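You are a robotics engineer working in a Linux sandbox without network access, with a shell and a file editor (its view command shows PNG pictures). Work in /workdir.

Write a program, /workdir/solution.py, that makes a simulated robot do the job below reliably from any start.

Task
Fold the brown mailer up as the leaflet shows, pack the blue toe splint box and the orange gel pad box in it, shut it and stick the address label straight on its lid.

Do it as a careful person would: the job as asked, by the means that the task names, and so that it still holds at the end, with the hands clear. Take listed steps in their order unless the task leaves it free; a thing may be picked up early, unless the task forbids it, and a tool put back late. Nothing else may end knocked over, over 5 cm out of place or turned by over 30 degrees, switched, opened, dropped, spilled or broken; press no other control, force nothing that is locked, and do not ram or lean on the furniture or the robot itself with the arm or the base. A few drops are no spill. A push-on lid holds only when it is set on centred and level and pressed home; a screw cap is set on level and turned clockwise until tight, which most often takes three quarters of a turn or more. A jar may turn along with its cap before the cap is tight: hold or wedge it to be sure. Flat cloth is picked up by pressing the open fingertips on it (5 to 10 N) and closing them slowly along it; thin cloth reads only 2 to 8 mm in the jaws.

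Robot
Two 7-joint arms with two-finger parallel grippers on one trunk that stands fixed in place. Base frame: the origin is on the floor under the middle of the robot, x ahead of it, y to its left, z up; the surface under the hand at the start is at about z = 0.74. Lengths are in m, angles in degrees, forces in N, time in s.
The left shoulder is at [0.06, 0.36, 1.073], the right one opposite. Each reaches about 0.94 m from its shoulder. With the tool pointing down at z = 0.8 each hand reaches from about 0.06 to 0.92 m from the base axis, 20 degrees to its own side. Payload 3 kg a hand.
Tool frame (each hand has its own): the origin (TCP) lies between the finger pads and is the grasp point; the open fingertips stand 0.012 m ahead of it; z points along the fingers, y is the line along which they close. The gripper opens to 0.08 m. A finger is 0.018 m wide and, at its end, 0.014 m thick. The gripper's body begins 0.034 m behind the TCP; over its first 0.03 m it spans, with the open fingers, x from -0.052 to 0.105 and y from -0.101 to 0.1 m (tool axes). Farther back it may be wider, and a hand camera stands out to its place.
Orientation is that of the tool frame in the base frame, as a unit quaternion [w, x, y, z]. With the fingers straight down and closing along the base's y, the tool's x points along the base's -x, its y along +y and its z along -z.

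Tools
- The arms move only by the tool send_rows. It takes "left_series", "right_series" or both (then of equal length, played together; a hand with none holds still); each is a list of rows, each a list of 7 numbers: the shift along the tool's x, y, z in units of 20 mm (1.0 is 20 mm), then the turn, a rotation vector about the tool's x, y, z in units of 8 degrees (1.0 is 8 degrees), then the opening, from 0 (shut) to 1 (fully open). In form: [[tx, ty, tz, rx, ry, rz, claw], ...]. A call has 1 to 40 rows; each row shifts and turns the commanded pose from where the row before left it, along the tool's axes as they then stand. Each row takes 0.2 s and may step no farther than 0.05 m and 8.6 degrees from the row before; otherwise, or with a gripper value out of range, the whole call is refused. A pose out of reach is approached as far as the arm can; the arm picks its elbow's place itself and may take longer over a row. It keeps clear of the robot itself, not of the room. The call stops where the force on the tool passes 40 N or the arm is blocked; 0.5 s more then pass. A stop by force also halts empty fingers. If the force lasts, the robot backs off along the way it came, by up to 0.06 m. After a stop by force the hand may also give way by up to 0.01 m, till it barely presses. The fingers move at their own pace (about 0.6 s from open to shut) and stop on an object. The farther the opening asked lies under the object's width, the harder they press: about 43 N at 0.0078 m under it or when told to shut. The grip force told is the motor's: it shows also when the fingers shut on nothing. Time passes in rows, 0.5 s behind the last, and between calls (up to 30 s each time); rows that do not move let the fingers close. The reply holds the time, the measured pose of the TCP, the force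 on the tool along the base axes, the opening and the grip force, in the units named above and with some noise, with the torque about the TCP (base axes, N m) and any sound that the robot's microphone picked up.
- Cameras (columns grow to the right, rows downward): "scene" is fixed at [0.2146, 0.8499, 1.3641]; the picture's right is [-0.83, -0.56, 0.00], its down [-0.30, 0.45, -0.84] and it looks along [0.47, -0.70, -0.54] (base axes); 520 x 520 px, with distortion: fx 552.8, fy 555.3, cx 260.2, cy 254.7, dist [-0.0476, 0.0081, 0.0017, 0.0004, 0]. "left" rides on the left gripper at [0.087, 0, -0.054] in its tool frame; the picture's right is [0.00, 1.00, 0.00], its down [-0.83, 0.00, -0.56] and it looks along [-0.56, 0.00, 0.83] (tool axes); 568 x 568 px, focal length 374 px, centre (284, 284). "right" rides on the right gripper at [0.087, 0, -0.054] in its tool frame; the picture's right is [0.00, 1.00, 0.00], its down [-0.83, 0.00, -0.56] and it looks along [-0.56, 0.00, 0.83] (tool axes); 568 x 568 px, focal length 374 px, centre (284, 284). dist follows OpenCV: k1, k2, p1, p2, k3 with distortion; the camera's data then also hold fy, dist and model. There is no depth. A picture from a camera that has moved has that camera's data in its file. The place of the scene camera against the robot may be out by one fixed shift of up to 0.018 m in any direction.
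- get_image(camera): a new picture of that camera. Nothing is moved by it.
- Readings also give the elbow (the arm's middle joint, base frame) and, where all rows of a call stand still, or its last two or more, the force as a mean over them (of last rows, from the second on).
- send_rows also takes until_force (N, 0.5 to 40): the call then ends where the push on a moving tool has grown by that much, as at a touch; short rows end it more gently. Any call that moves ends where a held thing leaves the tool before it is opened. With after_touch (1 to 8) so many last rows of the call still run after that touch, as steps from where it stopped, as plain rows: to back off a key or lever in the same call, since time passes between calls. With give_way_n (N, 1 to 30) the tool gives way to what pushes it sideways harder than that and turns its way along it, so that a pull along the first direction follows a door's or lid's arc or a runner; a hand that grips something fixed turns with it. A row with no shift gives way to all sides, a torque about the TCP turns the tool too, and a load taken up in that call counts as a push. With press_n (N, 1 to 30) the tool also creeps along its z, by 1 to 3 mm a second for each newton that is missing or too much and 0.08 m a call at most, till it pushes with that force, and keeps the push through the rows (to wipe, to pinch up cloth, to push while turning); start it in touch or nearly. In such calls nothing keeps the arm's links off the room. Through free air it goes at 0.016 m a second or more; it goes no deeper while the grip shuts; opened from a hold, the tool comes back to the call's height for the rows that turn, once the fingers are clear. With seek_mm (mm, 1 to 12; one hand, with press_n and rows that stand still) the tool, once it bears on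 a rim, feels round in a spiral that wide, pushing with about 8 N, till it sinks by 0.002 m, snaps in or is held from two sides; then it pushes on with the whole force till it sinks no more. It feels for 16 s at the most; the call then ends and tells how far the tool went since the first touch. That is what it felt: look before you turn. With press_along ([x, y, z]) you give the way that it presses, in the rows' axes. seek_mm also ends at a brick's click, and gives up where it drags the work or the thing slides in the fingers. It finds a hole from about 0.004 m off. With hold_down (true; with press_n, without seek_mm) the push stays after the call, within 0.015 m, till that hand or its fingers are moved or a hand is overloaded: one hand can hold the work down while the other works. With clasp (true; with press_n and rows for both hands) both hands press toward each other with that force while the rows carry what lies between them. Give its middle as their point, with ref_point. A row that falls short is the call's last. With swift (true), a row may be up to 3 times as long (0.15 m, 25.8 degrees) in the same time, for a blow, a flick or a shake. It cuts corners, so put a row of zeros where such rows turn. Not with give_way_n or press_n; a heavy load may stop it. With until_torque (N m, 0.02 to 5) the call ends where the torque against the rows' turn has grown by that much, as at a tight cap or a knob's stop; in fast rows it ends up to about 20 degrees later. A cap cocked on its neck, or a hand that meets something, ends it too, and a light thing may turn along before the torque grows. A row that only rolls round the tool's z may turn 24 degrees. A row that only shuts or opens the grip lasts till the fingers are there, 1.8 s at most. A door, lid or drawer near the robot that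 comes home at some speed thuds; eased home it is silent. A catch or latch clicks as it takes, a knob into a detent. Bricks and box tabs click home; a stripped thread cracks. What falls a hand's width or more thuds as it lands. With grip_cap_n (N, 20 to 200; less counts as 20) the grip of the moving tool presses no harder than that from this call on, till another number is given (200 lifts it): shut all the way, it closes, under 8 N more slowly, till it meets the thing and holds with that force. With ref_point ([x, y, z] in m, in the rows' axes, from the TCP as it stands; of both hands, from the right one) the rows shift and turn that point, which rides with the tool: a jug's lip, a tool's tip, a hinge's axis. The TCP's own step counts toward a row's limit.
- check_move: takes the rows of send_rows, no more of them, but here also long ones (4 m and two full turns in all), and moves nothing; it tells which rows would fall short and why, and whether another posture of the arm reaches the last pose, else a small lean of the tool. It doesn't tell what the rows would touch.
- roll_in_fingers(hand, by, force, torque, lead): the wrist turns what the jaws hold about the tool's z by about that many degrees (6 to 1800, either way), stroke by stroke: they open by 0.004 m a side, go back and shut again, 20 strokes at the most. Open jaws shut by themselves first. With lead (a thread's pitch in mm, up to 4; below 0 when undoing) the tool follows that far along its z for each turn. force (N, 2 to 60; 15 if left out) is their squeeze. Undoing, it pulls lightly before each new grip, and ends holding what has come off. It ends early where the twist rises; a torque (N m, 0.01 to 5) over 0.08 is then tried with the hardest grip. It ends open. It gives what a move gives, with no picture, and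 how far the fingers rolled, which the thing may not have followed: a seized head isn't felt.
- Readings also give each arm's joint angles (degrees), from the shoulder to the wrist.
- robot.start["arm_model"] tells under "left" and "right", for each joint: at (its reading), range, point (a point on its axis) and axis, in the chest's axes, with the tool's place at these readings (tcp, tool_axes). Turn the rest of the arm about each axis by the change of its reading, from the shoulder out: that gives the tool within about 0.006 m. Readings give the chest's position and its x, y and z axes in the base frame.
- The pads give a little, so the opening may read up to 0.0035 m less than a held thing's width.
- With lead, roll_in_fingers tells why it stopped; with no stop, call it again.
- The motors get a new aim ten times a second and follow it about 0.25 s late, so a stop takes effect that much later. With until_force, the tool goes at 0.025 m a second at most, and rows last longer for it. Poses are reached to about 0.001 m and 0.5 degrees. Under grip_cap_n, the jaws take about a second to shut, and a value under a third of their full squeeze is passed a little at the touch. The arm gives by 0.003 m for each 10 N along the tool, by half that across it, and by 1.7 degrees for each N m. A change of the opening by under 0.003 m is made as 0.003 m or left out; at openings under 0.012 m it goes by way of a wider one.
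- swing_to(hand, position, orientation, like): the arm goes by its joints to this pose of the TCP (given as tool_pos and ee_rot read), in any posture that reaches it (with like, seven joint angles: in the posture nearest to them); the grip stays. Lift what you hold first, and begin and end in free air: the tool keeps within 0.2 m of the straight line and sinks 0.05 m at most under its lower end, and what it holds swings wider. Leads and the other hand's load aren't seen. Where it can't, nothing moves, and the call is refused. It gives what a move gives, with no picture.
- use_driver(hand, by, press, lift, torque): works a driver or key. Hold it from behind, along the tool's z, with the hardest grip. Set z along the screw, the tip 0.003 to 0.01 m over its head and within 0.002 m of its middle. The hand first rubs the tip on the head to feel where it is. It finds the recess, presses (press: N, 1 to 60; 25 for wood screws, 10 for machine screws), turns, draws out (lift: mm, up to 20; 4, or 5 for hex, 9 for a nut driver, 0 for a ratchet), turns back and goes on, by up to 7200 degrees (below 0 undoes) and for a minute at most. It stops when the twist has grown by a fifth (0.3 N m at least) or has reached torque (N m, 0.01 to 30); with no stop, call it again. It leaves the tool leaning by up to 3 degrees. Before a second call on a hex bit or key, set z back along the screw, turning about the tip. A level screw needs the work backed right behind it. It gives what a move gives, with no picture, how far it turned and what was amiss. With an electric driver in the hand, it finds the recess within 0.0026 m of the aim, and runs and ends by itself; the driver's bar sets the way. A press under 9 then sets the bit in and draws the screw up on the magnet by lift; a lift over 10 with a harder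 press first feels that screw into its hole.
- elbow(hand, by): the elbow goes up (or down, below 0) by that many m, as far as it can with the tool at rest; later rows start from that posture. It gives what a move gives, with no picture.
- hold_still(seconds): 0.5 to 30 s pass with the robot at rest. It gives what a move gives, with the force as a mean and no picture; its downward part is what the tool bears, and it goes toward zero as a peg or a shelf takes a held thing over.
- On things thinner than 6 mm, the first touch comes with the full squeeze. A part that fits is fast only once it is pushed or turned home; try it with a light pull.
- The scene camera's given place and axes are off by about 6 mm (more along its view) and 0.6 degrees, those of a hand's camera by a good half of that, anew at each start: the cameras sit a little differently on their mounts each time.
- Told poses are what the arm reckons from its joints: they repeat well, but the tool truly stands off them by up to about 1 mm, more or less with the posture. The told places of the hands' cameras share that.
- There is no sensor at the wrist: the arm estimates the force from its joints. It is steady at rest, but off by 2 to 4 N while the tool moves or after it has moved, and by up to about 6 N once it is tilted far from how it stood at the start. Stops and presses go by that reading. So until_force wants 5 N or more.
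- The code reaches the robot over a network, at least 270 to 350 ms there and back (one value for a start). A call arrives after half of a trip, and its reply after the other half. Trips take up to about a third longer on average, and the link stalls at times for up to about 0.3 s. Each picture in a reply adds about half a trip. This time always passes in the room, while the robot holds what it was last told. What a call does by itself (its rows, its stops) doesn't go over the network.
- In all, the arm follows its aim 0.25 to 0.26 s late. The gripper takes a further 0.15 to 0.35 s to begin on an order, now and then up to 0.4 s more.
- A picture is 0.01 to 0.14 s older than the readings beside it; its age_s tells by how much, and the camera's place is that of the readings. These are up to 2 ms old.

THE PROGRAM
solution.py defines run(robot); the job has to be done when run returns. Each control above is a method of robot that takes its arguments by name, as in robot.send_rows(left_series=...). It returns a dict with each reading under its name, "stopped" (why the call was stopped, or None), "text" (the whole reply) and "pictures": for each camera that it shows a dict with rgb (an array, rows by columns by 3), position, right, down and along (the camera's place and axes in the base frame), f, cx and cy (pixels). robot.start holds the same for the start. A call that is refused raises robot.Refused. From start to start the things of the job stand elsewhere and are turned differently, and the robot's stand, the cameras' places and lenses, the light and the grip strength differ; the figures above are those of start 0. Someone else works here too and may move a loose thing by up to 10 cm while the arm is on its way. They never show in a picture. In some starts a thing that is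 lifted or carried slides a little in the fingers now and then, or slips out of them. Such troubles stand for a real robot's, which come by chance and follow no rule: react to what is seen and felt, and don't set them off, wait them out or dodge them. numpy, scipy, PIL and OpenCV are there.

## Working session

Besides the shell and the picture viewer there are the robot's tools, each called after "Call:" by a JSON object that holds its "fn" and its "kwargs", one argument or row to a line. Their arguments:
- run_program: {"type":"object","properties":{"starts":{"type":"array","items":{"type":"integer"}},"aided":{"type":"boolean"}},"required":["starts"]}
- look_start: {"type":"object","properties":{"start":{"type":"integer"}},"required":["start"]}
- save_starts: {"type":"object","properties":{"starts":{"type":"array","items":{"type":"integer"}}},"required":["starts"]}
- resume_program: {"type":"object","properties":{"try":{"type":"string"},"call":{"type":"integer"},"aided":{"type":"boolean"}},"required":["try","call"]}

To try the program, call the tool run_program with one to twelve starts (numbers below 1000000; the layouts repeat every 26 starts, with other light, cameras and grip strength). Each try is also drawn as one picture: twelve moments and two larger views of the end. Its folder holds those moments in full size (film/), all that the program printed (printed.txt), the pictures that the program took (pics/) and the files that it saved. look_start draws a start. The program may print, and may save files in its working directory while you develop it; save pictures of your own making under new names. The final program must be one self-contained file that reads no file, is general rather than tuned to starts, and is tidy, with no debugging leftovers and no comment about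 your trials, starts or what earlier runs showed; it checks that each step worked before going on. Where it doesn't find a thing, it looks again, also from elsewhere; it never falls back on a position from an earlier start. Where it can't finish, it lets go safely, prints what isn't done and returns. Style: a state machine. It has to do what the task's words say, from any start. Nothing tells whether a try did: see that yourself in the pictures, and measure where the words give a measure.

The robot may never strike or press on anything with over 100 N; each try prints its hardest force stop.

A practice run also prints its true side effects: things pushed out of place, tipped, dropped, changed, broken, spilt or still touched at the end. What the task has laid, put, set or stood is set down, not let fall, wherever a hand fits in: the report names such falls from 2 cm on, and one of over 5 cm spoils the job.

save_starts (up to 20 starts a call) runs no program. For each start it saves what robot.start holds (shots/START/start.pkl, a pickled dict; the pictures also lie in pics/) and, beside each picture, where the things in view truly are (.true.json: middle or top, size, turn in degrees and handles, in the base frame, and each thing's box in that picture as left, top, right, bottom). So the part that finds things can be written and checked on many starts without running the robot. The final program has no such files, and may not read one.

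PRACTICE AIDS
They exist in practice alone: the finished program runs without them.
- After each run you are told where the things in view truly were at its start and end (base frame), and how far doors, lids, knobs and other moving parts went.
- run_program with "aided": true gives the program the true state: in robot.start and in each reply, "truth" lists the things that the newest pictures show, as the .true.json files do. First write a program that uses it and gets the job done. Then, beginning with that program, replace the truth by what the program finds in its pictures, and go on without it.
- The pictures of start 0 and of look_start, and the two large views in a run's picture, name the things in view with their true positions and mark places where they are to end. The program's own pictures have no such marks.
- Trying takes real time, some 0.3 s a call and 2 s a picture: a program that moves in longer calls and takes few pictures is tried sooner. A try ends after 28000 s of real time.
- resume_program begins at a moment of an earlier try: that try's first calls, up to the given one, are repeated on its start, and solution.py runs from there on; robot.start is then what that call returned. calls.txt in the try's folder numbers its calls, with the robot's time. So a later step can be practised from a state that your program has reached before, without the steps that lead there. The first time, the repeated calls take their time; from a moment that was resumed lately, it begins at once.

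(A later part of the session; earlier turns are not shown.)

Call:
{"fn": "run_program", "kwargs": {
  "starts": [57218,58521,59825,61102,62405,63706,65007,66310,67614,68920,70222,71523]
}}

```text
start 57218: the program ran to its end; ended at 1056 s after 463 calls; force stops 0; side effects: none; picture: runs/119_start57218/film.png
truly, at the start (base frame, m): brown mailer middle [0.641, -0.143, 0.741], turned 27.0 degrees; blue toe splint box middle [0.525, 0.372, 0.749], turned 16.0 degrees; brown mailer inside top [0.639, -0.139, 0.743], turned 27.0 degrees; orange gel pad box middle [0.485, 0.219, 0.748], turned -16.0 degrees; address label middle [0.54, -0.392, 0.815], turned -81.0 degrees; label feeder middle [0.582, -0.385, 0.777], turned -81.0 degrees; brown mailer left front ear middle [0.579, -0.272, 0.741], turned to -0.0 degrees (shut 90.0, open 0.0); brown mailer front wall middle [0.681, -0.22, 0.741], turned to 0.0 degrees (shut 90.0, open 0.0); brown mailer left outer wall middle [0.531, -0.2, 0.741], turned to -0.0 degrees (shut 90.0, open 0.0); brown mailer left wall top middle [0.501, -0.216, 0.741], turned to 0.0 degrees (shut 90.0, open 0.0); brown mailer left inner wall middle [0.472, -0.231, 0.741], turned to 0.0 degrees (shut 90.0, open 0.0); brown mailer right front ear middle [0.783, -0.166, 0.741], turned to -0.0 degrees (shut 90.0, open 0.0); brown mailer left back ear middle [0.5, -0.12, 0.741], turned to 0.0 degrees (shut 90.0, open 0.0); brown mailer back wall middle [0.601, -0.065, 0.741], turned to -0.0 degrees (shut 90.0, open 0.0); brown mailer right outer wall middle [0.751, -0.085, 0.741], turned to -0.0 degrees (shut 90.0, open 0.0); brown mailer right lid wing middle [0.654, 0.059, 0.741], turned to 0.0 degrees (shut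 90.0, open 0.0)
truly, at the end (base frame, m): address label middle [0.523, 0.094, 0.802], turned 0.0 degrees; brown mailer front wall middle [0.524, 0.036, 0.772], turned to 89.3 degrees (shut 90.0, open 0.0); brown mailer tuck flap middle [0.524, 0.039, 0.771], turned to 88.3 degrees (shut 90.0, open 0.0); brown mailer lid middle [0.525, 0.093, 0.8], turned to 91.3 degrees (shut 90.0, open 0.0); brown mailer right wall top middle [0.615, 0.092, 0.803], turned to 86.1 degrees (shut 90.0, open 0.0); brown mailer left wall top middle [0.435, 0.093, 0.803], turned to 88.7 degrees (shut 90.0, open 0.0); brown mailer right lid wing middle [0.607, 0.093, 0.778], turned to 89.0 degrees (shut 90.0, open 0.0); brown mailer left lid wing middle [0.442, 0.094, 0.778], turned to 89.0 degrees (shut 90.0, open 0.0); brown mailer right inner wall middle [0.611, 0.092, 0.773], turned to 93.2 degrees (shut 90.0, open 0.0); brown mailer left inner wall middle [0.438, 0.093, 0.773], turned to 90.7 degrees (shut 90.0, open 0.0); brown mailer right outer wall middle [0.618, 0.092, 0.772], turned to 89.6 degrees (shut 90.0, open 0.0); brown mailer left outer wall middle [0.431, 0.093, 0.772], turned to 89.5 degrees (shut 90.0, open 0.0); brown mailer back wall middle [0.525, 0.149, 0.772], turned to 91.1 degrees (shut 90.0, open 0.0); label feeder middle [0.582, -0.385, 0.777], turned -81.0 degrees
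truly, parts that move: brown mailer left front ear turns from 90 (shut) to 0 (open) degrees: -0 at the start, -0 to 148.4 on the way, 89.5 at the end; brown mailer front wall turns from 90 (shut) to 0 (open) degrees: 0 at the start, 0 to 133 on the way, 89.3 at the end; brown mailer left outer wall turns from 90 (shut) to 0 (open) degrees: -0 at the start, -0.4 to 90.4 on the way, 89.5 at the end; brown mailer left wall top turns from 90 (shut) to 0 (open) degrees: 0 at the start, 0 to 99.1 on the way, 88.7 at the end; brown mailer left inner wall turns from 90 (shut) to 0 (open) degrees: 0 at the start, 0 to 104.4 on the way, 90.7 at the end; brown mailer right front ear turns from 90 (shut) to 0 (open) degrees: -0 at the start, -0 to 149.3 on the way, 89.5 at the end; brown mailer left back ear turns from 90 (shut) to 0 (open) degrees: 0 at the start, -72.4 to 134.3 on the way, 89.5 at the end; brown mailer back wall turns from 90 (shut) to 0 (open) degrees: -0 at the start, -0 to 159.1 on the way, 91.1 at the end
Could not pack the gel pad box: the orange box has moved.
The mailer is packed, shut and labelled.

start 58521: the program ran to its end; ended at 960 s after 429 calls; force stops 0; side effects: none; picture: runs/119_start58521/film.png
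truly, at the start (base frame, m): brown mailer middle [0.655, 0.093, 0.741], turned 46.0 degrees; blue toe splint box middle [0.625, 0.429, 0.749], turned 152.0 degrees; brown mailer inside top [0.652, 0.096, 0.743], turned 46.0 degrees; orange gel pad box middle [0.778, 0.336, 0.748], turned 172.0 degrees; address label middle [0.716, -0.289, 0.815], turned -118.0 degrees; brown mailer tuck flap middle [0.474, 0.271, 0.741], turned to -0.0 degrees (shut 90.0, open 0.0); brown mailer right lid wing middle [0.605, 0.289, 0.741], turned to 0.0 degrees (shut 90.0, open 0.0); brown mailer lid middle [0.532, 0.214, 0.741], turned to -0.0 degrees (shut 90.0, open 0.0); label feeder middle [0.754, -0.309, 0.777], turned -118.0 degrees; brown mailer left front ear middle [0.636, -0.049, 0.741], turned to -0.0 degrees (shut 90.0, open 0.0); brown mailer right back ear middle [0.675, 0.235, 0.741], turned to 0.0 degrees (shut 90.0, open 0.0); brown mailer back wall middle [0.593, 0.154, 0.741], turned to -0.0 degrees (shut 90.0, open 0.0); brown mailer left lid wing middle [0.458, 0.14, 0.741], turned to 0.0 degrees (shut 90.0, open 0.0); brown mailer left inner wall middle [0.521, -0.043, 0.741], turned to 0.0 degrees (shut 90.0, open 0.0); brown mailer left wall top middle [0.544, -0.02, 0.741], turned to 0.0 degrees (shut 90.0, open 0.0); brown mailer left outer wall middle [0.568, 0.004, 0.741], turned to -0.0 degrees (shut 90.0, open 0.0)
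truly, at the end (base frame, m): address label middle [0.529, 0.091, 0.802], turned 1.0 degrees; brown mailer front wall middle [0.529, 0.033, 0.772], turned to 89.3 degrees (shut 90.0, open 0.0); brown mailer tuck flap middle [0.529, 0.037, 0.771], turned to 88.3 degrees (shut 90.0, open 0.0); brown mailer lid middle [0.528, 0.091, 0.8], turned to 91.3 degrees (shut 90.0, open 0.0); brown mailer left wall top middle [0.437, 0.088, 0.803], turned to 89.2 degrees (shut 90.0, open 0.0); brown mailer right wall top middle [0.618, 0.093, 0.803], turned to 86.0 degrees (shut 90.0, open 0.0); brown mailer left lid wing middle [0.445, 0.089, 0.778], turned to 89.0 degrees (shut 90.0, open 0.0); brown mailer right lid wing middle [0.61, 0.093, 0.778], turned to 89.0 degrees (shut 90.0, open 0.0); brown mailer left inner wall middle [0.441, 0.088, 0.773], turned to 90.2 degrees (shut 90.0, open 0.0); brown mailer left outer wall middle [0.434, 0.088, 0.772], turned to 89.5 degrees (shut 90.0, open 0.0); brown mailer right inner wall middle [0.614, 0.093, 0.773], turned to 93.4 degrees (shut 90.0, open 0.0); brown mailer right outer wall middle [0.621, 0.093, 0.772], turned to 89.6 degrees (shut 90.0, open 0.0); brown mailer back wall middle [0.526, 0.146, 0.772], turned to 91.1 degrees (shut 90.0, open 0.0); label feeder middle [0.754, -0.309, 0.777], turned -118.0 degrees
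truly, parts that move: brown mailer tuck flap turns from 90 (shut) to 0 (open) degrees: -0 at the start, -0 to 160 on the way, 88.3 at the end; brown mailer right lid wing turns from 90 (shut) to 0 (open) degrees: 0 at the start, 0 to 149.3 on the way, 89 at the end; brown mailer lid turns from 90 (shut) to 0 (open) degrees: -0 at the start, -113.2 to 91.5 on the way, 91.3 at the end; brown mailer left front ear turns from 90 (shut) to 0 (open) degrees: -0 at the start, -0 to 149.3 on the way, 89.5 at the end; brown mailer right back ear turns from 90 (shut) to 0 (open) degrees: 0 at the start, -70.3 to 135.6 on the way, 89.5 at the end; brown mailer back wall turns from 90 (shut) to 0 (open) degrees: -0 at the start, -0 to 158.5 on the way, 91.1 at the end; brown mailer left lid wing turns from 90 (shut) to 0 (open) degrees: 0 at the start, 0 to 149.8 on the way, 89 at the end; brown mailer left inner wall turns from 90 (shut) to 0 (open) degrees: 0 at the start, 0 to 105 on the way, 90.2 at the end
The mailer is packed, shut and labelled.

start 59825: the program ran to its end; ended at 1030 s after 439 calls; force stops 0; side effects: none; picture: runs/119_start59825/film.png
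truly, at the start (base frame, m): brown mailer middle [0.6, 0.144, 0.742], turned -79.0 degrees; blue toe splint box middle [0.555, 0.468, 0.749], turned 45.0 degrees; brown mailer inside top [0.604, 0.145, 0.743], turned -79.0 degrees; orange gel pad box middle [0.671, 0.433, 0.748], turned 169.0 degrees; address label middle [0.755, -0.191, 0.815], turned -126.0 degrees; brown mailer left inner wall middle [0.563, 0.331, 0.742], turned to -0.0 degrees (shut 90.0, open 0.0); brown mailer left wall top middle [0.569, 0.299, 0.742], turned to -0.0 degrees (shut 90.0, open 0.0); brown mailer left outer wall middle [0.576, 0.266, 0.742], turned to 0.0 degrees (shut 90.0, open 0.0); brown mailer left back ear middle [0.662, 0.274, 0.742], turned to 0.0 degrees (shut 90.0, open 0.0); brown mailer right front ear middle [0.539, 0.015, 0.742], turned to -0.0 degrees (shut 90.0, open 0.0); brown mailer left front ear middle [0.494, 0.24, 0.741], turned to 0.0 degrees (shut 90.0, open 0.0); brown mailer right inner wall middle [0.638, -0.043, 0.741], turned to 0.0 degrees (shut 90.0, open 0.0); brown mailer right wall top middle [0.631, -0.011, 0.742], turned to 0.0 degrees (shut 90.0, open 0.0); brown mailer right outer wall middle [0.625, 0.022, 0.742], turned to -0.0 degrees (shut 90.0, open 0.0); brown mailer left lid wing middle [0.75, 0.28, 0.742], turned to -0.0 degrees (shut 90.0, open 0.0); brown mailer front wall middle [0.515, 0.127, 0.742], turned to 0.0 degrees (shut 90.0, open 0.0)
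truly, at the end (base frame, m): brown mailer middle [0.526, 0.096, 0.741], turned 0.0 degrees; address label middle [0.526, 0.098, 0.802], turned 1.0 degrees; brown mailer front wall middle [0.527, 0.04, 0.772], turned to 89.3 degrees (shut 90.0, open 0.0); brown mailer tuck flap middle [0.527, 0.043, 0.771], turned to 88.3 degrees (shut 90.0, open 0.0); brown mailer lid middle [0.526, 0.097, 0.8], turned to 91.3 degrees (shut 90.0, open 0.0); brown mailer left wall top middle [0.436, 0.096, 0.803], turned to 88.3 degrees (shut 90.0, open 0.0); brown mailer right wall top middle [0.617, 0.097, 0.803], turned to 86.1 degrees (shut 90.0, open 0.0); brown mailer left lid wing middle [0.444, 0.096, 0.778], turned to 89.0 degrees (shut 90.0, open 0.0); brown mailer right lid wing middle [0.609, 0.098, 0.778], turned to 89.0 degrees (shut 90.0, open 0.0); brown mailer left inner wall middle [0.44, 0.096, 0.773], turned to 91.0 degrees (shut 90.0, open 0.0); brown mailer right inner wall middle [0.613, 0.097, 0.773], turned to 93.2 degrees (shut 90.0, open 0.0); brown mailer left outer wall middle [0.433, 0.096, 0.772], turned to 89.5 degrees (shut 90.0, open 0.0); brown mailer right outer wall middle [0.62, 0.097, 0.772], turned to 89.6 degrees (shut 90.0, open 0.0); brown mailer back wall middle [0.526, 0.152, 0.772], turned to 91.1 degrees (shut 90.0, open 0.0); label feeder middle [0.79, -0.216, 0.777], turned -126.0 degrees
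truly, parts that move: brown mailer left inner wall turns from 90 (shut) to 0 (open) degrees: -0 at the start, -0 to 108.3 on the way, 91 at the end; brown mailer left wall top turns from 90 (shut) to 0 (open) degrees: -0 at the start, -0 to 99.1 on the way, 88.3 at the end; brown mailer left outer wall turns from 90 (shut) to 0 (open) degrees: 0 at the start, -0.3 to 90.4 on the way, 89.5 at the end; brown mailer left back ear turns from 90 (shut) to 0 (open) degrees: 0 at the start, -70.1 to 136.5 on the way, 89.5 at the end; brown mailer right front ear turns from 90 (shut) to 0 (open) degrees: -0 at the start, -0 to 148.2 on the way, 89.5 at the end; brown mailer left front ear turns from 90 (shut) to 0 (open) degrees: 0 at the start, 0 to 150 on the way, 89.5 at the end; brown mailer right inner wall turns from 90 (shut) to 0 (open) degrees: 0 at the start, 0 to 119.8 on the way, 93.2 at the end; brown mailer right wall top turns from 90 (shut) to 0 (open) degrees: 0 at the start, -0.1 to 89 on the way, 86.1 at the end
The mailer is packed, shut and labelled.

start 61102: the program ran to its end; ended at 1055 s after 464 calls; force stops 0; side effects: none; picture: runs/119_start61102/film.png
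truly, at the start (base frame, m): brown mailer middle [0.518, 0.1, 0.741], turned -105.0 degrees; blue toe splint box middle [0.509, 0.435, 0.749], turned -101.0 degrees; brown mailer inside top [0.522, 0.099, 0.743], turned -105.0 degrees; orange gel pad box middle [0.677, 0.452, 0.748], turned 94.0 degrees; address label middle [0.557, -0.3, 0.815], turned -86.0 degrees; brown mailer right inner wall middle [0.468, -0.084, 0.741], turned to 0.0 degrees (shut 90.0, open 0.0); brown mailer right wall top middle [0.477, -0.052, 0.741], turned to 0.0 degrees (shut 90.0, open 0.0); brown mailer right outer wall middle [0.486, -0.019, 0.741], turned to -0.0 degrees (shut 90.0, open 0.0); brown mailer right back ear middle [0.571, -0.033, 0.741], turned to 0.0 degrees (shut 90.0, open 0.0); brown mailer right front ear middle [0.405, 0.012, 0.741], turned to -0.0 degrees (shut 90.0, open 0.0); brown mailer right lid wing middle [0.658, -0.046, 0.741], turned to 0.0 degrees (shut 90.0, open 0.0); brown mailer left front ear middle [0.466, 0.234, 0.741], turned to -0.0 degrees (shut 90.0, open 0.0); brown mailer back wall middle [0.602, 0.078, 0.741], turned to -0.0 degrees (shut 90.0, open 0.0); brown mailer front wall middle [0.435, 0.123, 0.741], turned to 0.0 degrees (shut 90.0, open 0.0); label feeder middle [0.6, -0.297, 0.777], turned -86.0 degrees; brown mailer left inner wall middle [0.568, 0.285, 0.741], turned to 0.0 degrees (shut 90.0, open 0.0)
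truly, at the end (base frame, m): brown mailer middle [0.525, 0.095, 0.741], turned 0.0 degrees; address label middle [0.525, 0.099, 0.802], turned 0.0 degrees; brown mailer front wall middle [0.525, 0.039, 0.772], turned to 89.4 degrees (shut 90.0, open 0.0); brown mailer tuck flap middle [0.525, 0.042, 0.771], turned to 88.2 degrees (shut 90.0, open 0.0); brown mailer lid middle [0.525, 0.096, 0.8], turned to 91.4 degrees (shut 90.0, open 0.0); brown mailer left wall top middle [0.435, 0.095, 0.803], turned to 88.7 degrees (shut 90.0, open 0.0); brown mailer right wall top middle [0.615, 0.095, 0.803], turned to 86.5 degrees (shut 90.0, open 0.0); brown mailer left lid wing middle [0.443, 0.096, 0.778], turned to 89.0 degrees (shut 90.0, open 0.0); brown mailer right lid wing middle [0.608, 0.096, 0.778], turned to 89.0 degrees (shut 90.0, open 0.0); brown mailer right inner wall middle [0.612, 0.095, 0.773], turned to 92.8 degrees (shut 90.0, open 0.0); brown mailer left inner wall middle [0.439, 0.095, 0.773], turned to 90.7 degrees (shut 90.0, open 0.0); brown mailer left outer wall middle [0.432, 0.095, 0.772], turned to 89.5 degrees (shut 90.0, open 0.0); brown mailer right outer wall middle [0.619, 0.095, 0.772], turned to 89.6 degrees (shut 90.0, open 0.0); brown mailer back wall middle [0.525, 0.151, 0.772], turned to 91.1 degrees (shut 90.0, open 0.0); label feeder middle [0.6, -0.297, 0.777], turned -86.0 degrees
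truly, parts that move: brown mailer right inner wall turns from 90 (shut) to 0 (open) degrees: 0 at the start, 0 to 120.9 on the way, 92.8 at the end; brown mailer right wall top turns from 90 (shut) to 0 (open) degrees: 0 at the start, 0 to 89.3 on the way, 86.5 at the end; brown mailer right outer wall turns from 90 (shut) to 0 (open) degrees: -0 at the start, -0 to 90.4 on the way, 89.6 at the end; brown mailer right back ear turns from 90 (shut) to 0 (open) degrees: 0 at the start, -65.2 to 134.3 on the way, 89.5 at the end; brown mailer right front ear turns from 90 (shut) to 0 (open) degrees: -0 at the start, -0 to 148.3 on the way, 89.5 at the end; brown mailer right lid wing turns from 90 (shut) to 0 (open) degrees: 0 at the start, 0 to 148.7 on the way, 89 at the end; brown mailer left front ear turns from 90 (shut) to 0 (open) degrees: -0 at the start, -0 to 148.7 on the way, 89.5 at the end; brown mailer back wall turns from 90 (shut) to 0 (open) degrees: -0 at the start, -0 to 156.9 on the way, 91.1 at the end
The mailer is packed, shut and labelled.

start 62405: the program ran to its end; ended at 1073 s after 463 calls; force stops 0; side effects: none; picture: runs/119_start62405/film.png
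truly, at the start (base frame, m): brown mailer middle [0.534, 0.105, 0.741], turned -126.0 degrees; blue toe splint box middle [0.542, 0.38, 0.749], turned -178.0 degrees; brown mailer inside top [0.537, 0.103, 0.743], turned -126.0 degrees; orange gel pad box middle [0.688, 0.383, 0.748], turned -164.0 degrees; address label middle [0.567, -0.317, 0.815], turned -54.0 degrees; brown mailer left front ear middle [0.532, 0.249, 0.741], turned to -0.0 degrees (shut 90.0, open 0.0); brown mailer right inner wall middle [0.422, -0.05, 0.741], turned to 0.0 degrees (shut 90.0, open 0.0); brown mailer right wall top middle [0.442, -0.023, 0.741], turned to 0.0 degrees (shut 90.0, open 0.0); brown mailer right outer wall middle [0.461, 0.005, 0.741], turned to -0.0 degrees (shut 90.0, open 0.0); brown mailer right front ear middle [0.397, 0.062, 0.741], turned to -0.0 degrees (shut 90.0, open 0.0); brown mailer right back ear middle [0.536, -0.038, 0.741], turned to 0.0 degrees (shut 90.0, open 0.0); brown mailer left inner wall middle [0.646, 0.26, 0.741], turned to 0.0 degrees (shut 90.0, open 0.0); brown mailer left wall top middle [0.626, 0.233, 0.741], turned to 0.0 degrees (shut 90.0, open 0.0); brown mailer left outer wall middle [0.607, 0.206, 0.741], turned to -0.0 degrees (shut 90.0, open 0.0); brown mailer front wall middle [0.464, 0.156, 0.741], turned to 0.0 degrees (shut 90.0, open 0.0); brown mailer right lid wing middle [0.613, -0.081, 0.741], turned to 0.0 degrees (shut 90.0, open 0.0)
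truly, at the end (base frame, m): brown mailer middle [0.525, 0.094, 0.741], turned 1.0 degrees; address label middle [0.525, 0.096, 0.802], turned 1.0 degrees; brown mailer front wall middle [0.526, 0.037, 0.772], turned to 89.3 degrees (shut 90.0, open 0.0); brown mailer tuck flap middle [0.526, 0.04, 0.771], turned to 88.2 degrees (shut 90.0, open 0.0); brown mailer lid middle [0.525, 0.095, 0.8], turned to 91.3 degrees (shut 90.0, open 0.0); brown mailer left wall top middle [0.435, 0.093, 0.803], turned to 88.4 degrees (shut 90.0, open 0.0); brown mailer right wall top middle [0.615, 0.096, 0.803], turned to 86.1 degrees (shut 90.0, open 0.0); brown mailer left lid wing middle [0.443, 0.093, 0.778], turned to 89.0 degrees (shut 90.0, open 0.0); brown mailer right lid wing middle [0.607, 0.096, 0.778], turned to 89.0 degrees (shut 90.0, open 0.0); brown mailer left inner wall middle [0.439, 0.093, 0.773], turned to 90.9 degrees (shut 90.0, open 0.0); brown mailer right inner wall middle [0.611, 0.096, 0.773], turned to 93.3 degrees (shut 90.0, open 0.0); brown mailer left outer wall middle [0.431, 0.092, 0.772], turned to 89.5 degrees (shut 90.0, open 0.0); brown mailer right outer wall middle [0.619, 0.096, 0.772], turned to 89.6 degrees (shut 90.0, open 0.0); brown mailer back wall middle [0.524, 0.15, 0.772], turned to 91.1 degrees (shut 90.0, open 0.0); label feeder middle [0.602, -0.292, 0.777], turned -54.0 degrees
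truly, parts that move: brown mailer left front ear turns from 90 (shut) to 0 (open) degrees: -0 at the start, -0 to 150.1 on the way, 89.5 at the end; brown mailer right inner wall turns from 90 (shut) to 0 (open) degrees: 0 at the start, 0 to 121.5 on the way, 93.3 at the end; brown mailer right wall top turns from 90 (shut) to 0 (open) degrees: 0 at the start, 0 to 89.1 on the way, 86.1 at the end; brown mailer right outer wall turns from 90 (shut) to 0 (open) degrees: -0 at the start, -0 to 90.5 on the way, 89.6 at the end; brown mailer right front ear turns from 90 (shut) to 0 (open) degrees: -0 at the start, -0 to 148.3 on the way, 89.5 at the end; brown mailer right back ear turns from 90 (shut) to 0 (open) degrees: 0 at the start, -72.8 to 133.2 on the way, 89.5 at the end; brown mailer left inner wall turns from 90 (shut) to 0 (open) degrees: 0 at the start, 0 to 107.9 on the way, 90.9 at the end; brown mailer left wall top turns from 90 (shut) to 0 (open) degrees: 0 at the start, 0 to 98.9 on the way, 88.4 at the end
The mailer is packed, shut and labelled.

start 63706: the program ran to its end; ended at 1003 s after 443 calls; force stops 0; side effects: none; picture: runs/119_start63706/film.png
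truly, at the start (base frame, m): brown mailer middle [0.719, 0.047, 0.741], turned 95.0 degrees; blue toe splint box middle [0.546, 0.271, 0.749], turned -33.0 degrees; brown mailer inside top [0.715, 0.046, 0.743], turned 95.0 degrees; orange gel pad box middle [0.773, 0.339, 0.748], turned 51.0 degrees; address label middle [0.73, -0.329, 0.815], turned -58.0 degrees; label feeder middle [0.766, -0.306, 0.777], turned -58.0 degrees; brown mailer left inner wall middle [0.735, -0.144, 0.741], turned to 0.0 degrees (shut 90.0, open 0.0); brown mailer left back ear middle [0.643, -0.075, 0.741], turned to 0.0 degrees (shut 90.0, open 0.0); brown mailer left wall top middle [0.732, -0.111, 0.741], turned to 0.0 degrees (shut 90.0, open 0.0); brown mailer left lid wing middle [0.555, -0.072, 0.741], turned to 0.0 degrees (shut 90.0, open 0.0); brown mailer left outer wall middle [0.729, -0.077, 0.741], turned to -0.0 degrees (shut 90.0, open 0.0); brown mailer left front ear middle [0.814, -0.061, 0.741], turned to -0.0 degrees (shut 90.0, open 0.0); brown mailer right lid wing middle [0.538, 0.136, 0.741], turned to 0.0 degrees (shut 90.0, open 0.0); brown mailer back wall middle [0.632, 0.039, 0.741], turned to -0.0 degrees (shut 90.0, open 0.0); brown mailer lid middle [0.547, 0.032, 0.741], turned to -0.0 degrees (shut 90.0, open 0.0); brown mailer right back ear middle [0.624, 0.154, 0.741], turned to 0.0 degrees (shut 90.0, open 0.0)
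truly, at the end (base frame, m): address label middle [0.526, 0.1, 0.802], turned 1.0 degrees; brown mailer front wall middle [0.526, 0.041, 0.772], turned to 89.3 degrees (shut 90.0, open 0.0); brown mailer tuck flap middle [0.526, 0.044, 0.771], turned to 88.3 degrees (shut 90.0, open 0.0); brown mailer lid middle [0.526, 0.098, 0.8], turned to 91.3 degrees (shut 90.0, open 0.0); brown mailer left wall top middle [0.436, 0.097, 0.803], turned to 90.0 degrees (shut 90.0, open 0.0); brown mailer right wall top middle [0.616, 0.099, 0.803], turned to 86.5 degrees (shut 90.0, open 0.0); brown mailer left lid wing middle [0.443, 0.098, 0.778], turned to 89.0 degrees (shut 90.0, open 0.0); brown mailer right lid wing middle [0.608, 0.099, 0.778], turned to 89.0 degrees (shut 90.0, open 0.0); brown mailer left inner wall middle [0.439, 0.097, 0.773], turned to 89.3 degrees (shut 90.0, open 0.0); brown mailer right inner wall middle [0.612, 0.099, 0.773], turned to 92.9 degrees (shut 90.0, open 0.0); brown mailer left outer wall middle [0.432, 0.097, 0.772], turned to 89.5 degrees (shut 90.0, open 0.0); brown mailer right outer wall middle [0.619, 0.099, 0.772], turned to 89.6 degrees (shut 90.0, open 0.0); brown mailer back wall middle [0.525, 0.154, 0.772], turned to 91.1 degrees (shut 90.0, open 0.0); label feeder middle [0.766, -0.306, 0.777], turned -58.0 degrees
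truly, parts that move: brown mailer left inner wall turns from 90 (shut) to 0 (open) degrees: 0 at the start, 0 to 104.8 on the way, 89.3 at the end; brown mailer left back ear turns from 90 (shut) to 0 (open) degrees: 0 at the start, -72.3 to 134 on the way, 89.5 at the end; brown mailer left wall top turns from 90 (shut) to 0 (open) degrees: 0 at the start, 0 to 98.6 on the way, 90 at the end; brown mailer left lid wing turns from 90 (shut) to 0 (open) degrees: 0 at the start, 0 to 150.4 on the way, 89 at the end; brown mailer left outer wall turns from 90 (shut) to 0 (open) degrees: -0 at the start, -0.3 to 90.4 on the way, 89.5 at the end; brown mailer left front ear turns from 90 (shut) to 0 (open) degrees: -0 at the start, -0 to 149.6 on the way, 89.5 at the end; brown mailer right lid wing turns from 90 (shut) to 0 (open) degrees: 0 at the start, 0 to 149.9 on the way, 89 at the end; brown mailer back wall turns from 90 (shut) to 0 (open) degrees: -0 at the start, -0.1 to 159.1 on the way, 91.1 at the end
The mailer is packed, shut and labelled.

start 65007: the program ran to its end; ended at 1057 s after 457 calls; force stops 0; side effects: none; picture: runs/119_start65007/film.png
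truly, at the start (base frame, m): brown mailer middle [0.639, 0.002, 0.741], turned -8.0 degrees; blue toe splint box middle [0.618, 0.372, 0.749], turned 10.0 degrees; brown mailer inside top [0.639, 0.006, 0.743], turned -8.0 degrees; orange gel pad box middle [0.492, 0.326, 0.748], turned 107.0 degrees; address label middle [0.516, -0.269, 0.815], turned -118.0 degrees; label feeder middle [0.554, -0.289, 0.777], turned -118.0 degrees; brown mailer left front ear middle [0.513, -0.066, 0.741], turned to -0.0 degrees (shut 90.0, open 0.0); brown mailer front wall middle [0.627, -0.084, 0.741], turned to 0.0 degrees (shut 90.0, open 0.0); brown mailer left lid wing middle [0.56, 0.188, 0.741], turned to 0.0 degrees (shut 90.0, open 0.0); brown mailer tuck flap middle [0.675, 0.254, 0.741], turned to -0.0 degrees (shut 90.0, open 0.0); brown mailer left outer wall middle [0.516, 0.02, 0.741], turned to -0.0 degrees (shut 90.0, open 0.0); brown mailer left wall top middle [0.483, 0.025, 0.741], turned to 0.0 degrees (shut 90.0, open 0.0); brown mailer left inner wall middle [0.45, 0.029, 0.741], turned to 0.0 degrees (shut 90.0, open 0.0); brown mailer lid middle [0.663, 0.173, 0.741], turned to -0.0 degrees (shut 90.0, open 0.0); brown mailer right front ear middle [0.74, -0.099, 0.741], turned to -0.0 degrees (shut 90.0, open 0.0); brown mailer left back ear middle [0.537, 0.103, 0.741], turned to 0.0 degrees (shut 90.0, open 0.0)
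truly, at the end (base frame, m): brown mailer middle [0.522, 0.094, 0.741], turned 0.0 degrees; address label middle [0.522, 0.093, 0.802], turned 0.0 degrees; brown mailer front wall middle [0.522, 0.037, 0.772], turned to 89.3 degrees (shut 90.0, open 0.0); brown mailer tuck flap middle [0.522, 0.04, 0.771], turned to 88.1 degrees (shut 90.0, open 0.0); brown mailer lid middle [0.522, 0.095, 0.8], turned to 91.5 degrees (shut 90.0, open 0.0); brown mailer left wall top middle [0.431, 0.094, 0.803], turned to 88.1 degrees (shut 90.0, open 0.0); brown mailer right wall top middle [0.612, 0.094, 0.803], turned to 86.5 degrees (shut 90.0, open 0.0); brown mailer left lid wing middle [0.439, 0.095, 0.778], turned to 89.0 degrees (shut 90.0, open 0.0); brown mailer right lid wing middle [0.604, 0.095, 0.778], turned to 89.0 degrees (shut 90.0, open 0.0); brown mailer left inner wall middle [0.435, 0.094, 0.773], turned to 91.3 degrees (shut 90.0, open 0.0); brown mailer right inner wall middle [0.608, 0.094, 0.773], turned to 92.9 degrees (shut 90.0, open 0.0); brown mailer left outer wall middle [0.428, 0.094, 0.772], turned to 89.5 degrees (shut 90.0, open 0.0); brown mailer right outer wall middle [0.615, 0.094, 0.772], turned to 89.6 degrees (shut 90.0, open 0.0); label feeder middle [0.554, -0.289, 0.777], turned -118.0 degrees; brown mailer back wall middle [0.522, 0.15, 0.772], turned to 91.0 degrees (shut 90.0, open 0.0)
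truly, parts that move: brown mailer left front ear turns from 90 (shut) to 0 (open) degrees: -0 at the start, -0 to 146.5 on the way, 89.5 at the end; brown mailer front wall turns from 90 (shut) to 0 (open) degrees: 0 at the start, 0 to 132.5 on the way, 89.3 at the end; brown mailer left lid wing turns from 90 (shut) to 0 (open) degrees: 0 at the start, 0 to 148.6 on the way, 89 at the end; brown mailer tuck flap turns from 90 (shut) to 0 (open) degrees: -0 at the start, -0 to 161.7 on the way, 88.1 at the end; brown mailer left outer wall turns from 90 (shut) to 0 (open) degrees: -0 at the start, -0.3 to 90.4 on the way, 89.5 at the end; brown mailer left wall top turns from 90 (shut) to 0 (open) degrees: 0 at the start, 0 to 99.2 on the way, 88.1 at the end; brown mailer left inner wall turns from 90 (shut) to 0 (open) degrees: 0 at the start, 0 to 109 on the way, 91.3 at the end; brown mailer lid turns from 90 (shut) to 0 (open) degrees: -0 at the start, -114 to 91.5 on the way, 91.5 at the end
The mailer is packed, shut and labelled.

start 66310: the program ran to its end; ended at 1129 s after 496 calls; force stops 1, the hardest at 40 N; side effects: none; picture: runs/119_start66310/film.png
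truly, at the start (base frame, m): brown mailer middle [0.539, 0.107, 0.741], turned -85.0 degrees; blue toe splint box middle [0.55, 0.437, 0.749], turned 19.0 degrees; brown mailer inside top [0.543, 0.107, 0.743], turned -85.0 degrees; orange gel pad box middle [0.754, 0.361, 0.748], turned -117.0 degrees; address label middle [0.662, -0.206, 0.815], turned -68.0 degrees; brown mailer right front ear middle [0.464, -0.015, 0.741], turned to -0.0 degrees (shut 90.0, open 0.0); brown mailer left inner wall middle [0.521, 0.297, 0.741], turned to 0.0 degrees (shut 90.0, open 0.0); brown mailer left front ear middle [0.443, 0.214, 0.741], turned to -0.0 degrees (shut 90.0, open 0.0); brown mailer left wall top middle [0.524, 0.264, 0.741], turned to 0.0 degrees (shut 90.0, open 0.0); brown mailer right outer wall middle [0.55, -0.017, 0.741], turned to -0.0 degrees (shut 90.0, open 0.0); brown mailer right wall top middle [0.553, -0.05, 0.741], turned to 0.0 degrees (shut 90.0, open 0.0); brown mailer left outer wall middle [0.527, 0.23, 0.741], turned to -0.0 degrees (shut 90.0, open 0.0); brown mailer front wall middle [0.452, 0.099, 0.741], turned to -0.0 degrees (shut 90.0, open 0.0); brown mailer right inner wall middle [0.556, -0.083, 0.741], turned to 0.0 degrees (shut 90.0, open 0.0); brown mailer left back ear middle [0.614, 0.229, 0.741], turned to 0.0 degrees (shut 90.0, open 0.0); brown mailer right back ear middle [0.634, 0.0, 0.741], turned to 0.0 degrees (shut 90.0, open 0.0)
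truly, at the end (base frame, m): brown mailer middle [0.573, 0.137, 0.741], turned 1.0 degrees; address label middle [0.573, 0.138, 0.802], turned 1.0 degrees; brown mailer front wall middle [0.574, 0.08, 0.772], turned to 89.3 degrees (shut 90.0, open 0.0); brown mailer tuck flap middle [0.574, 0.083, 0.771], turned to 88.3 degrees (shut 90.0, open 0.0); brown mailer lid middle [0.573, 0.137, 0.8], turned to 91.3 degrees (shut 90.0, open 0.0); brown mailer left wall top middle [0.483, 0.136, 0.803], turned to 88.2 degrees (shut 90.0, open 0.0); brown mailer right wall top middle [0.664, 0.138, 0.803], turned to 86.1 degrees (shut 90.0, open 0.0); brown mailer left lid wing middle [0.491, 0.137, 0.778], turned to 89.0 degrees (shut 90.0, open 0.0); brown mailer right lid wing middle [0.656, 0.138, 0.778], turned to 89.0 degrees (shut 90.0, open 0.0); brown mailer left inner wall middle [0.487, 0.136, 0.773], turned to 91.1 degrees (shut 90.0, open 0.0); brown mailer right inner wall middle [0.66, 0.138, 0.773], turned to 93.2 degrees (shut 90.0, open 0.0); brown mailer left outer wall middle [0.48, 0.136, 0.772], turned to 89.5 degrees (shut 90.0, open 0.0); brown mailer right outer wall middle [0.667, 0.138, 0.772], turned to 89.6 degrees (shut 90.0, open 0.0); label feeder middle [0.702, -0.19, 0.777], turned -68.0 degrees; brown mailer back wall middle [0.573, 0.193, 0.772], turned to 91.1 degrees (shut 90.0, open 0.0)
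truly, parts that move: brown mailer right front ear turns from 90 (shut) to 0 (open) degrees: -0 at the start, -0 to 148.5 on the way, 89.5 at the end; brown mailer left inner wall turns from 90 (shut) to 0 (open) degrees: 0 at the start, 0 to 108.3 on the way, 91.1 at the end; brown mailer left front ear turns from 90 (shut) to 0 (open) degrees: -0 at the start, -0 to 151.4 on the way, 89.5 at the end; brown mailer left wall top turns from 90 (shut) to 0 (open) degrees: 0 at the start, 0 to 98.2 on the way, 88.2 at the end; brown mailer right outer wall turns from 90 (shut) to 0 (open) degrees: -0 at the start, -0 to 90.5 on the way, 89.6 at the end; brown mailer right wall top turns from 90 (shut) to 0 (open) degrees: 0 at the start, 0 to 88.7 on the way, 86.1 at the end; brown mailer left outer wall turns from 90 (shut) to 0 (open) degrees: -0 at the start, -0.5 to 90.4 on the way, 89.5 at the end; brown mailer front wall turns from 90 (shut) to 0 (open) degrees: -0 at the start, -0 to 131.6 on the way, 89.3 at the end
Could not lay the label on the lid: a hand was stopped by force.
The mailer is packed, shut and labelled.

start 67614: the program ran to its end; ended at 1017 s after 461 calls; force stops 1, the hardest at 40 N; side effects: none; picture: runs/119_start67614/film.png
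truly, at the start (base frame, m): brown mailer middle [0.569, 0.002, 0.741], turned 39.0 degrees; blue toe splint box middle [0.513, 0.421, 0.749], turned 146.0 degrees; brown mailer inside top [0.567, 0.005, 0.743], turned 39.0 degrees; orange gel pad box middle [0.679, 0.488, 0.748], turned -154.0 degrees; address label middle [0.5, -0.233, 0.815], turned -85.0 degrees; label feeder middle [0.543, -0.229, 0.777], turned -85.0 degrees; brown mailer tuck flap middle [0.41, 0.2, 0.741], turned to -0.0 degrees (shut 90.0, open 0.0); brown mailer left front ear middle [0.534, -0.137, 0.741], turned to -0.0 degrees (shut 90.0, open 0.0); brown mailer front wall middle [0.624, -0.066, 0.741], turned to 0.0 degrees (shut 90.0, open 0.0); brown mailer right lid wing middle [0.542, 0.202, 0.741], turned to 0.0 degrees (shut 90.0, open 0.0); brown mailer left outer wall middle [0.473, -0.076, 0.741], turned to -0.0 degrees (shut 90.0, open 0.0); brown mailer lid middle [0.461, 0.136, 0.741], turned to -0.0 degrees (shut 90.0, open 0.0); brown mailer left wall top middle [0.446, -0.097, 0.741], turned to 0.0 degrees (shut 90.0, open 0.0); brown mailer left inner wall middle [0.421, -0.118, 0.741], turned to 0.0 degrees (shut 90.0, open 0.0); brown mailer right front ear middle [0.713, 0.007, 0.741], turned to -0.0 degrees (shut 90.0, open 0.0); brown mailer left back ear middle [0.426, -0.004, 0.741], turned to 0.0 degrees (shut 90.0, open 0.0)
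truly, at the end (base frame, m): brown mailer middle [0.523, 0.141, 0.741], turned 1.0 degrees; address label middle [0.523, 0.142, 0.802], turned 2.0 degrees; brown mailer front wall middle [0.523, 0.084, 0.772], turned to 89.3 degrees (shut 90.0, open 0.0); brown mailer tuck flap middle [0.523, 0.087, 0.771], turned to 88.2 degrees (shut 90.0, open 0.0); brown mailer lid middle [0.523, 0.141, 0.8], turned to 91.3 degrees (shut 90.0, open 0.0); brown mailer left wall top middle [0.432, 0.139, 0.803], turned to 88.7 degrees (shut 90.0, open 0.0); brown mailer right wall top middle [0.613, 0.142, 0.803], turned to 85.8 degrees (shut 90.0, open 0.0); brown mailer left lid wing middle [0.44, 0.14, 0.778], turned to 89.0 degrees (shut 90.0, open 0.0); brown mailer right lid wing middle [0.605, 0.143, 0.778], turned to 89.0 degrees (shut 90.0, open 0.0); brown mailer left inner wall middle [0.436, 0.139, 0.773], turned to 90.7 degrees (shut 90.0, open 0.0); brown mailer right inner wall middle [0.609, 0.142, 0.773], turned to 93.5 degrees (shut 90.0, open 0.0); brown mailer left outer wall middle [0.429, 0.139, 0.772], turned to 89.5 degrees (shut 90.0, open 0.0); label feeder middle [0.543, -0.229, 0.777], turned -85.0 degrees; brown mailer right outer wall middle [0.616, 0.142, 0.772], turned to 89.6 degrees (shut 90.0, open 0.0); brown mailer back wall middle [0.522, 0.197, 0.772], turned to 91.1 degrees (shut 90.0, open 0.0)
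truly, parts that move: brown mailer tuck flap turns from 90 (shut) to 0 (open) degrees: -0 at the start, -0 to 161.5 on the way, 88.2 at the end; brown mailer left front ear turns from 90 (shut) to 0 (open) degrees: -0 at the start, -0 to 149.8 on the way, 89.5 at the end; brown mailer front wall turns from 90 (shut) to 0 (open) degrees: 0 at the start, 0 to 132.8 on the way, 89.3 at the end; brown mailer right lid wing turns from 90 (shut) to 0 (open) degrees: 0 at the start, 0 to 149.7 on the way, 89 at the end; brown mailer left outer wall turns from 90 (shut) to 0 (open) degrees: -0 at the start, -0.3 to 90.4 on the way, 89.5 at the end; brown mailer lid turns from 90 (shut) to 0 (open) degrees: -0 at the start, -113.4 to 91.4 on the way, 91.3 at the end; brown mailer left wall top turns from 90 (shut) to 0 (open) degrees: 0 at the start, 0 to 99.2 on the way, 88.7 at the end; brown mailer left inner wall turns from 90 (shut) to 0 (open) degrees: 0 at the start, 0 to 108 on the way, 90.7 at the end
The mailer is packed, shut and labelled.

start 68920: the program ran to its end; ended at 1023 s after 445 calls; force stops 1, the hardest at 40 N; side effects: none; picture: runs/119_start68920/film.png
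truly, at the start (base frame, m): brown mailer middle [0.681, -0.003, 0.741], turned 49.0 degrees; blue toe splint box middle [0.545, 0.347, 0.749], turned -179.0 degrees; brown mailer inside top [0.678, 0.0, 0.743], turned 49.0 degrees; orange gel pad box middle [0.728, 0.365, 0.748], turned 76.0 degrees; address label middle [0.535, -0.34, 0.815], turned -98.0 degrees; brown mailer tuck flap middle [0.488, 0.163, 0.741], turned to -0.0 degrees (shut 90.0, open 0.0); label feeder middle [0.577, -0.346, 0.777], turned -98.0 degrees; brown mailer left inner wall middle [0.557, -0.148, 0.741], turned to 0.0 degrees (shut 90.0, open 0.0); brown mailer left wall top middle [0.578, -0.123, 0.741], turned to 0.0 degrees (shut 90.0, open 0.0); brown mailer lid middle [0.55, 0.11, 0.741], turned to -0.0 degrees (shut 90.0, open 0.0); brown mailer left front ear middle [0.671, -0.146, 0.741], turned to -0.0 degrees (shut 90.0, open 0.0); brown mailer right lid wing middle [0.618, 0.189, 0.741], turned to 0.0 degrees (shut 90.0, open 0.0); brown mailer left outer wall middle [0.6, -0.097, 0.741], turned to -0.0 degrees (shut 90.0, open 0.0); brown mailer left lid wing middle [0.482, 0.031, 0.741], turned to 0.0 degrees (shut 90.0, open 0.0); brown mailer left back ear middle [0.541, -0.034, 0.741], turned to 0.0 degrees (shut 90.0, open 0.0); brown mailer front wall middle [0.747, -0.059, 0.741], turned to 0.0 degrees (shut 90.0, open 0.0)
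truly, at the end (base frame, m): brown mailer middle [0.527, 0.097, 0.741], turned 1.0 degrees; address label middle [0.527, 0.099, 0.802], turned 2.0 degrees; brown mailer front wall middle [0.528, 0.04, 0.772], turned to 89.2 degrees (shut 90.0, open 0.0); brown mailer tuck flap middle [0.528, 0.043, 0.771], turned to 88.3 degrees (shut 90.0, open 0.0); brown mailer lid middle [0.527, 0.098, 0.8], turned to 91.3 degrees (shut 90.0, open 0.0); brown mailer left wall top middle [0.437, 0.096, 0.803], turned to 88.6 degrees (shut 90.0, open 0.0); brown mailer right wall top middle [0.617, 0.098, 0.803], turned to 86.1 degrees (shut 90.0, open 0.0); brown mailer left lid wing middle [0.445, 0.097, 0.778], turned to 89.0 degrees (shut 90.0, open 0.0); brown mailer right lid wing middle [0.61, 0.099, 0.778], turned to 89.0 degrees (shut 90.0, open 0.0); brown mailer left inner wall middle [0.441, 0.096, 0.773], turned to 90.7 degrees (shut 90.0, open 0.0); brown mailer right inner wall middle [0.614, 0.098, 0.773], turned to 93.2 degrees (shut 90.0, open 0.0); brown mailer left outer wall middle [0.434, 0.096, 0.772], turned to 89.5 degrees (shut 90.0, open 0.0); brown mailer right outer wall middle [0.621, 0.098, 0.772], turned to 89.6 degrees (shut 90.0, open 0.0); brown mailer back wall middle [0.527, 0.153, 0.772], turned to 91.1 degrees (shut 90.0, open 0.0); label feeder middle [0.577, -0.346, 0.777], turned -98.0 degrees
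truly, parts that move: brown mailer tuck flap turns from 90 (shut) to 0 (open) degrees: -0 at the start, -0 to 162 on the way, 88.3 at the end; brown mailer left inner wall turns from 90 (shut) to 0 (open) degrees: 0 at the start, 0 to 107.4 on the way, 90.7 at the end; brown mailer left wall top turns from 90 (shut) to 0 (open) degrees: 0 at the start, 0 to 98.6 on the way, 88.6 at the end; brown mailer lid turns from 90 (shut) to 0 (open) degrees: -0 at the start, -113.7 to 91.3 on the way, 91.3 at the end; brown mailer left front ear turns from 90 (shut) to 0 (open) degrees: -0 at the start, -0 to 150.7 on the way, 89.5 at the end; brown mailer right lid wing turns from 90 (shut) to 0 (open) degrees: 0 at the start, 0 to 149.8 on the way, 89 at the end; brown mailer left outer wall turns from 90 (shut) to 0 (open) degrees: -0 at the start, -0.3 to 90.4 on the way, 89.5 at the end; brown mailer left lid wing turns from 90 (shut) to 0 (open) degrees: 0 at the start, 0 to 150.1 on the way, 89 at the end
Could not crease the wings of the lid: a hand was stopped by force.
The mailer is packed, shut and labelled.

start 70222: the program ran to its end; ended at 1098 s after 465 calls; force stops 0; side effects: none; picture: runs/119_start70222/film.png
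truly, at the start (base frame, m): brown mailer middle [0.572, 0.145, 0.741], turned -91.0 degrees; blue toe splint box middle [0.761, 0.371, 0.749], turned -3.0 degrees; brown mailer inside top [0.576, 0.145, 0.743], turned -91.0 degrees; orange gel pad box middle [0.634, 0.514, 0.748], turned 160.0 degrees; address label middle [0.712, -0.131, 0.815], turned -108.0 degrees; brown mailer right wall top middle [0.569, -0.013, 0.741], turned to 0.0 degrees (shut 90.0, open 0.0); brown mailer right inner wall middle [0.568, -0.046, 0.741], turned to 0.0 degrees (shut 90.0, open 0.0); brown mailer right outer wall middle [0.57, 0.021, 0.741], turned to -0.0 degrees (shut 90.0, open 0.0); brown mailer right front ear middle [0.484, 0.032, 0.741], turned to -0.0 degrees (shut 90.0, open 0.0); brown mailer right back ear middle [0.655, 0.028, 0.741], turned to 0.0 degrees (shut 90.0, open 0.0); brown mailer front wall middle [0.486, 0.147, 0.741], turned to 0.0 degrees (shut 90.0, open 0.0); brown mailer back wall middle [0.659, 0.143, 0.741], turned to -0.0 degrees (shut 90.0, open 0.0); brown mailer right lid wing middle [0.743, 0.036, 0.741], turned to 0.0 degrees (shut 90.0, open 0.0); label feeder middle [0.753, -0.144, 0.777], turned -108.0 degrees; brown mailer left inner wall middle [0.577, 0.336, 0.741], turned to 0.0 degrees (shut 90.0, open 0.0); brown mailer left wall top middle [0.576, 0.303, 0.741], turned to 0.0 degrees (shut 90.0, open 0.0)
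truly, at the end (base frame, m): address label middle [0.574, 0.203, 0.802], turned 0.0 degrees; brown mailer front wall middle [0.576, 0.142, 0.772], turned to 89.4 degrees (shut 90.0, open 0.0); brown mailer tuck flap middle [0.576, 0.145, 0.771], turned to 88.2 degrees (shut 90.0, open 0.0); brown mailer lid middle [0.576, 0.199, 0.8], turned to 91.4 degrees (shut 90.0, open 0.0); brown mailer right wall top middle [0.666, 0.199, 0.803], turned to 86.3 degrees (shut 90.0, open 0.0); brown mailer left wall top middle [0.485, 0.199, 0.803], turned to 89.1 degrees (shut 90.0, open 0.0); brown mailer right lid wing middle [0.658, 0.2, 0.778], turned to 89.0 degrees (shut 90.0, open 0.0); brown mailer left lid wing middle [0.493, 0.2, 0.778], turned to 89.0 degrees (shut 90.0, open 0.0); brown mailer right inner wall middle [0.662, 0.199, 0.773], turned to 93.0 degrees (shut 90.0, open 0.0); brown mailer left inner wall middle [0.489, 0.199, 0.773], turned to 90.2 degrees (shut 90.0, open 0.0); brown mailer right outer wall middle [0.669, 0.199, 0.772], turned to 89.6 degrees (shut 90.0, open 0.0); brown mailer left outer wall middle [0.482, 0.199, 0.772], turned to 89.5 degrees (shut 90.0, open 0.0); brown mailer back wall middle [0.576, 0.255, 0.772], turned to 91.0 degrees (shut 90.0, open 0.0); label feeder middle [0.753, -0.144, 0.777], turned -108.0 degrees
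truly, parts that move: brown mailer right wall top turns from 90 (shut) to 0 (open) degrees: 0 at the start, -0.1 to 89.1 on the way, 86.3 at the end; brown mailer right inner wall turns from 90 (shut) to 0 (open) degrees: 0 at the start, 0 to 123.8 on the way, 93 at the end; brown mailer right outer wall turns from 90 (shut) to 0 (open) degrees: -0 at the start, -0 to 90.5 on the way, 89.6 at the end; brown mailer right front ear turns from 90 (shut) to 0 (open) degrees: -0 at the start, -0 to 150.4 on the way, 89.5 at the end; brown mailer right back ear turns from 90 (shut) to 0 (open) degrees: 0 at the start, -52.7 to 138.2 on the way, 89.5 at the end; brown mailer front wall turns from 90 (shut) to 0 (open) degrees: 0 at the start, 0 to 129.7 on the way, 89.4 at the end; brown mailer back wall turns from 90 (shut) to 0 (open) degrees: -0 at the start, -0.1 to 153.1 on the way, 91 at the end; brown mailer right lid wing turns from 90 (shut) to 0 (open) degrees: 0 at the start, 0 to 149.6 on the way, 89 at the end
The mailer is packed, shut and labelled.

start 71523: the program ran to its end; ended at 1029 s after 453 calls; force stops 0; side effects: none; picture: runs/119_start71523/film.png
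truly, at the start (base frame, m): brown mailer middle [0.512, 0.023, 0.741], turned -101.0 degrees; blue toe splint box middle [0.651, 0.37, 0.749], turned 89.0 degrees; brown mailer inside top [0.516, 0.022, 0.743], turned -101.0 degrees; orange gel pad box middle [0.71, 0.248, 0.748], turned 145.0 degrees; address label middle [0.636, -0.355, 0.815], turned -58.0 degrees; brown mailer left inner wall middle [0.549, 0.211, 0.741], turned to 0.0 degrees (shut 90.0, open 0.0); brown mailer left wall top middle [0.542, 0.178, 0.741], turned to 0.0 degrees (shut 90.0, open 0.0); brown mailer left front ear middle [0.45, 0.152, 0.741], turned to -0.0 degrees (shut 90.0, open 0.0); brown mailer left outer wall middle [0.536, 0.145, 0.741], turned to -0.0 degrees (shut 90.0, open 0.0); brown mailer left back ear middle [0.618, 0.119, 0.741], turned to 0.0 degrees (shut 90.0, open 0.0); brown mailer front wall middle [0.427, 0.04, 0.741], turned to 0.0 degrees (shut 90.0, open 0.0); brown mailer back wall middle [0.597, 0.006, 0.741], turned to -0.0 degrees (shut 90.0, open 0.0); brown mailer right lid wing middle [0.662, -0.113, 0.741], turned to 0.0 degrees (shut 90.0, open 0.0); brown mailer left lid wing middle [0.702, 0.092, 0.741], turned to 0.0 degrees (shut 90.0, open 0.0); label feeder middle [0.673, -0.332, 0.777], turned -58.0 degrees; brown mailer right back ear middle [0.574, -0.106, 0.741], turned to 0.0 degrees (shut 90.0, open 0.0)
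truly, at the end (base frame, m): brown mailer middle [0.527, 0.096, 0.741], turned 1.0 degrees; address label middle [0.528, 0.097, 0.802], turned 1.0 degrees; brown mailer front wall middle [0.528, 0.039, 0.772], turned to 89.3 degrees (shut 90.0, open 0.0); brown mailer tuck flap middle [0.528, 0.042, 0.771], turned to 88.3 degrees (shut 90.0, open 0.0); brown mailer lid middle [0.527, 0.096, 0.8], turned to 91.3 degrees (shut 90.0, open 0.0); brown mailer left wall top middle [0.437, 0.095, 0.803], turned to 89.8 degrees (shut 90.0, open 0.0); brown mailer right wall top middle [0.617, 0.097, 0.803], turned to 86.7 degrees (shut 90.0, open 0.0); brown mailer left lid wing middle [0.445, 0.096, 0.778], turned to 89.0 degrees (shut 90.0, open 0.0); brown mailer right lid wing middle [0.61, 0.098, 0.778], turned to 89.0 degrees (shut 90.0, open 0.0); brown mailer left inner wall middle [0.441, 0.095, 0.773], turned to 89.5 degrees (shut 90.0, open 0.0); brown mailer right inner wall middle [0.614, 0.097, 0.773], turned to 92.7 degrees (shut 90.0, open 0.0); brown mailer left outer wall middle [0.434, 0.095, 0.772], turned to 89.5 degrees (shut 90.0, open 0.0); brown mailer right outer wall middle [0.621, 0.097, 0.772], turned to 89.6 degrees (shut 90.0, open 0.0); brown mailer back wall middle [0.527, 0.152, 0.772], turned to 91.1 degrees (shut 90.0, open 0.0); label feeder middle [0.673, -0.332, 0.777], turned -58.0 degrees
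truly, parts that move: brown mailer left inner wall turns from 90 (shut) to 0 (open) degrees: 0 at the start, 0 to 101.6 on the way, 89.5 at the end; brown mailer left wall top turns from 90 (shut) to 0 (open) degrees: 0 at the start, 0 to 99 on the way, 89.8 at the end; brown mailer left front ear turns from 90 (shut) to 0 (open) degrees: -0 at the start, -0 to 151.3 on the way, 89.5 at the end; brown mailer left outer wall turns from 90 (shut) to 0 (open) degrees: -0 at the start, -0.5 to 90.4 on the way, 89.5 at the end; brown mailer left back ear turns from 90 (shut) to 0 (open) degrees: 0 at the start, -69.6 to 137.1 on the way, 89.5 at the end; brown mailer front wall turns from 90 (shut) to 0 (open) degrees: 0 at the start, 0 to 132.2 on the way, 89.3 at the end; brown mailer back wall turns from 90 (shut) to 0 (open) degrees: -0 at the start, -0 to 158.3 on the way, 91.1 at the end; brown mailer right lid wing turns from 90 (shut) to 0 (open) degrees: 0 at the start, 0 to 148.6 on the way, 89 at the end
The mailer is packed, shut and labelled.
```

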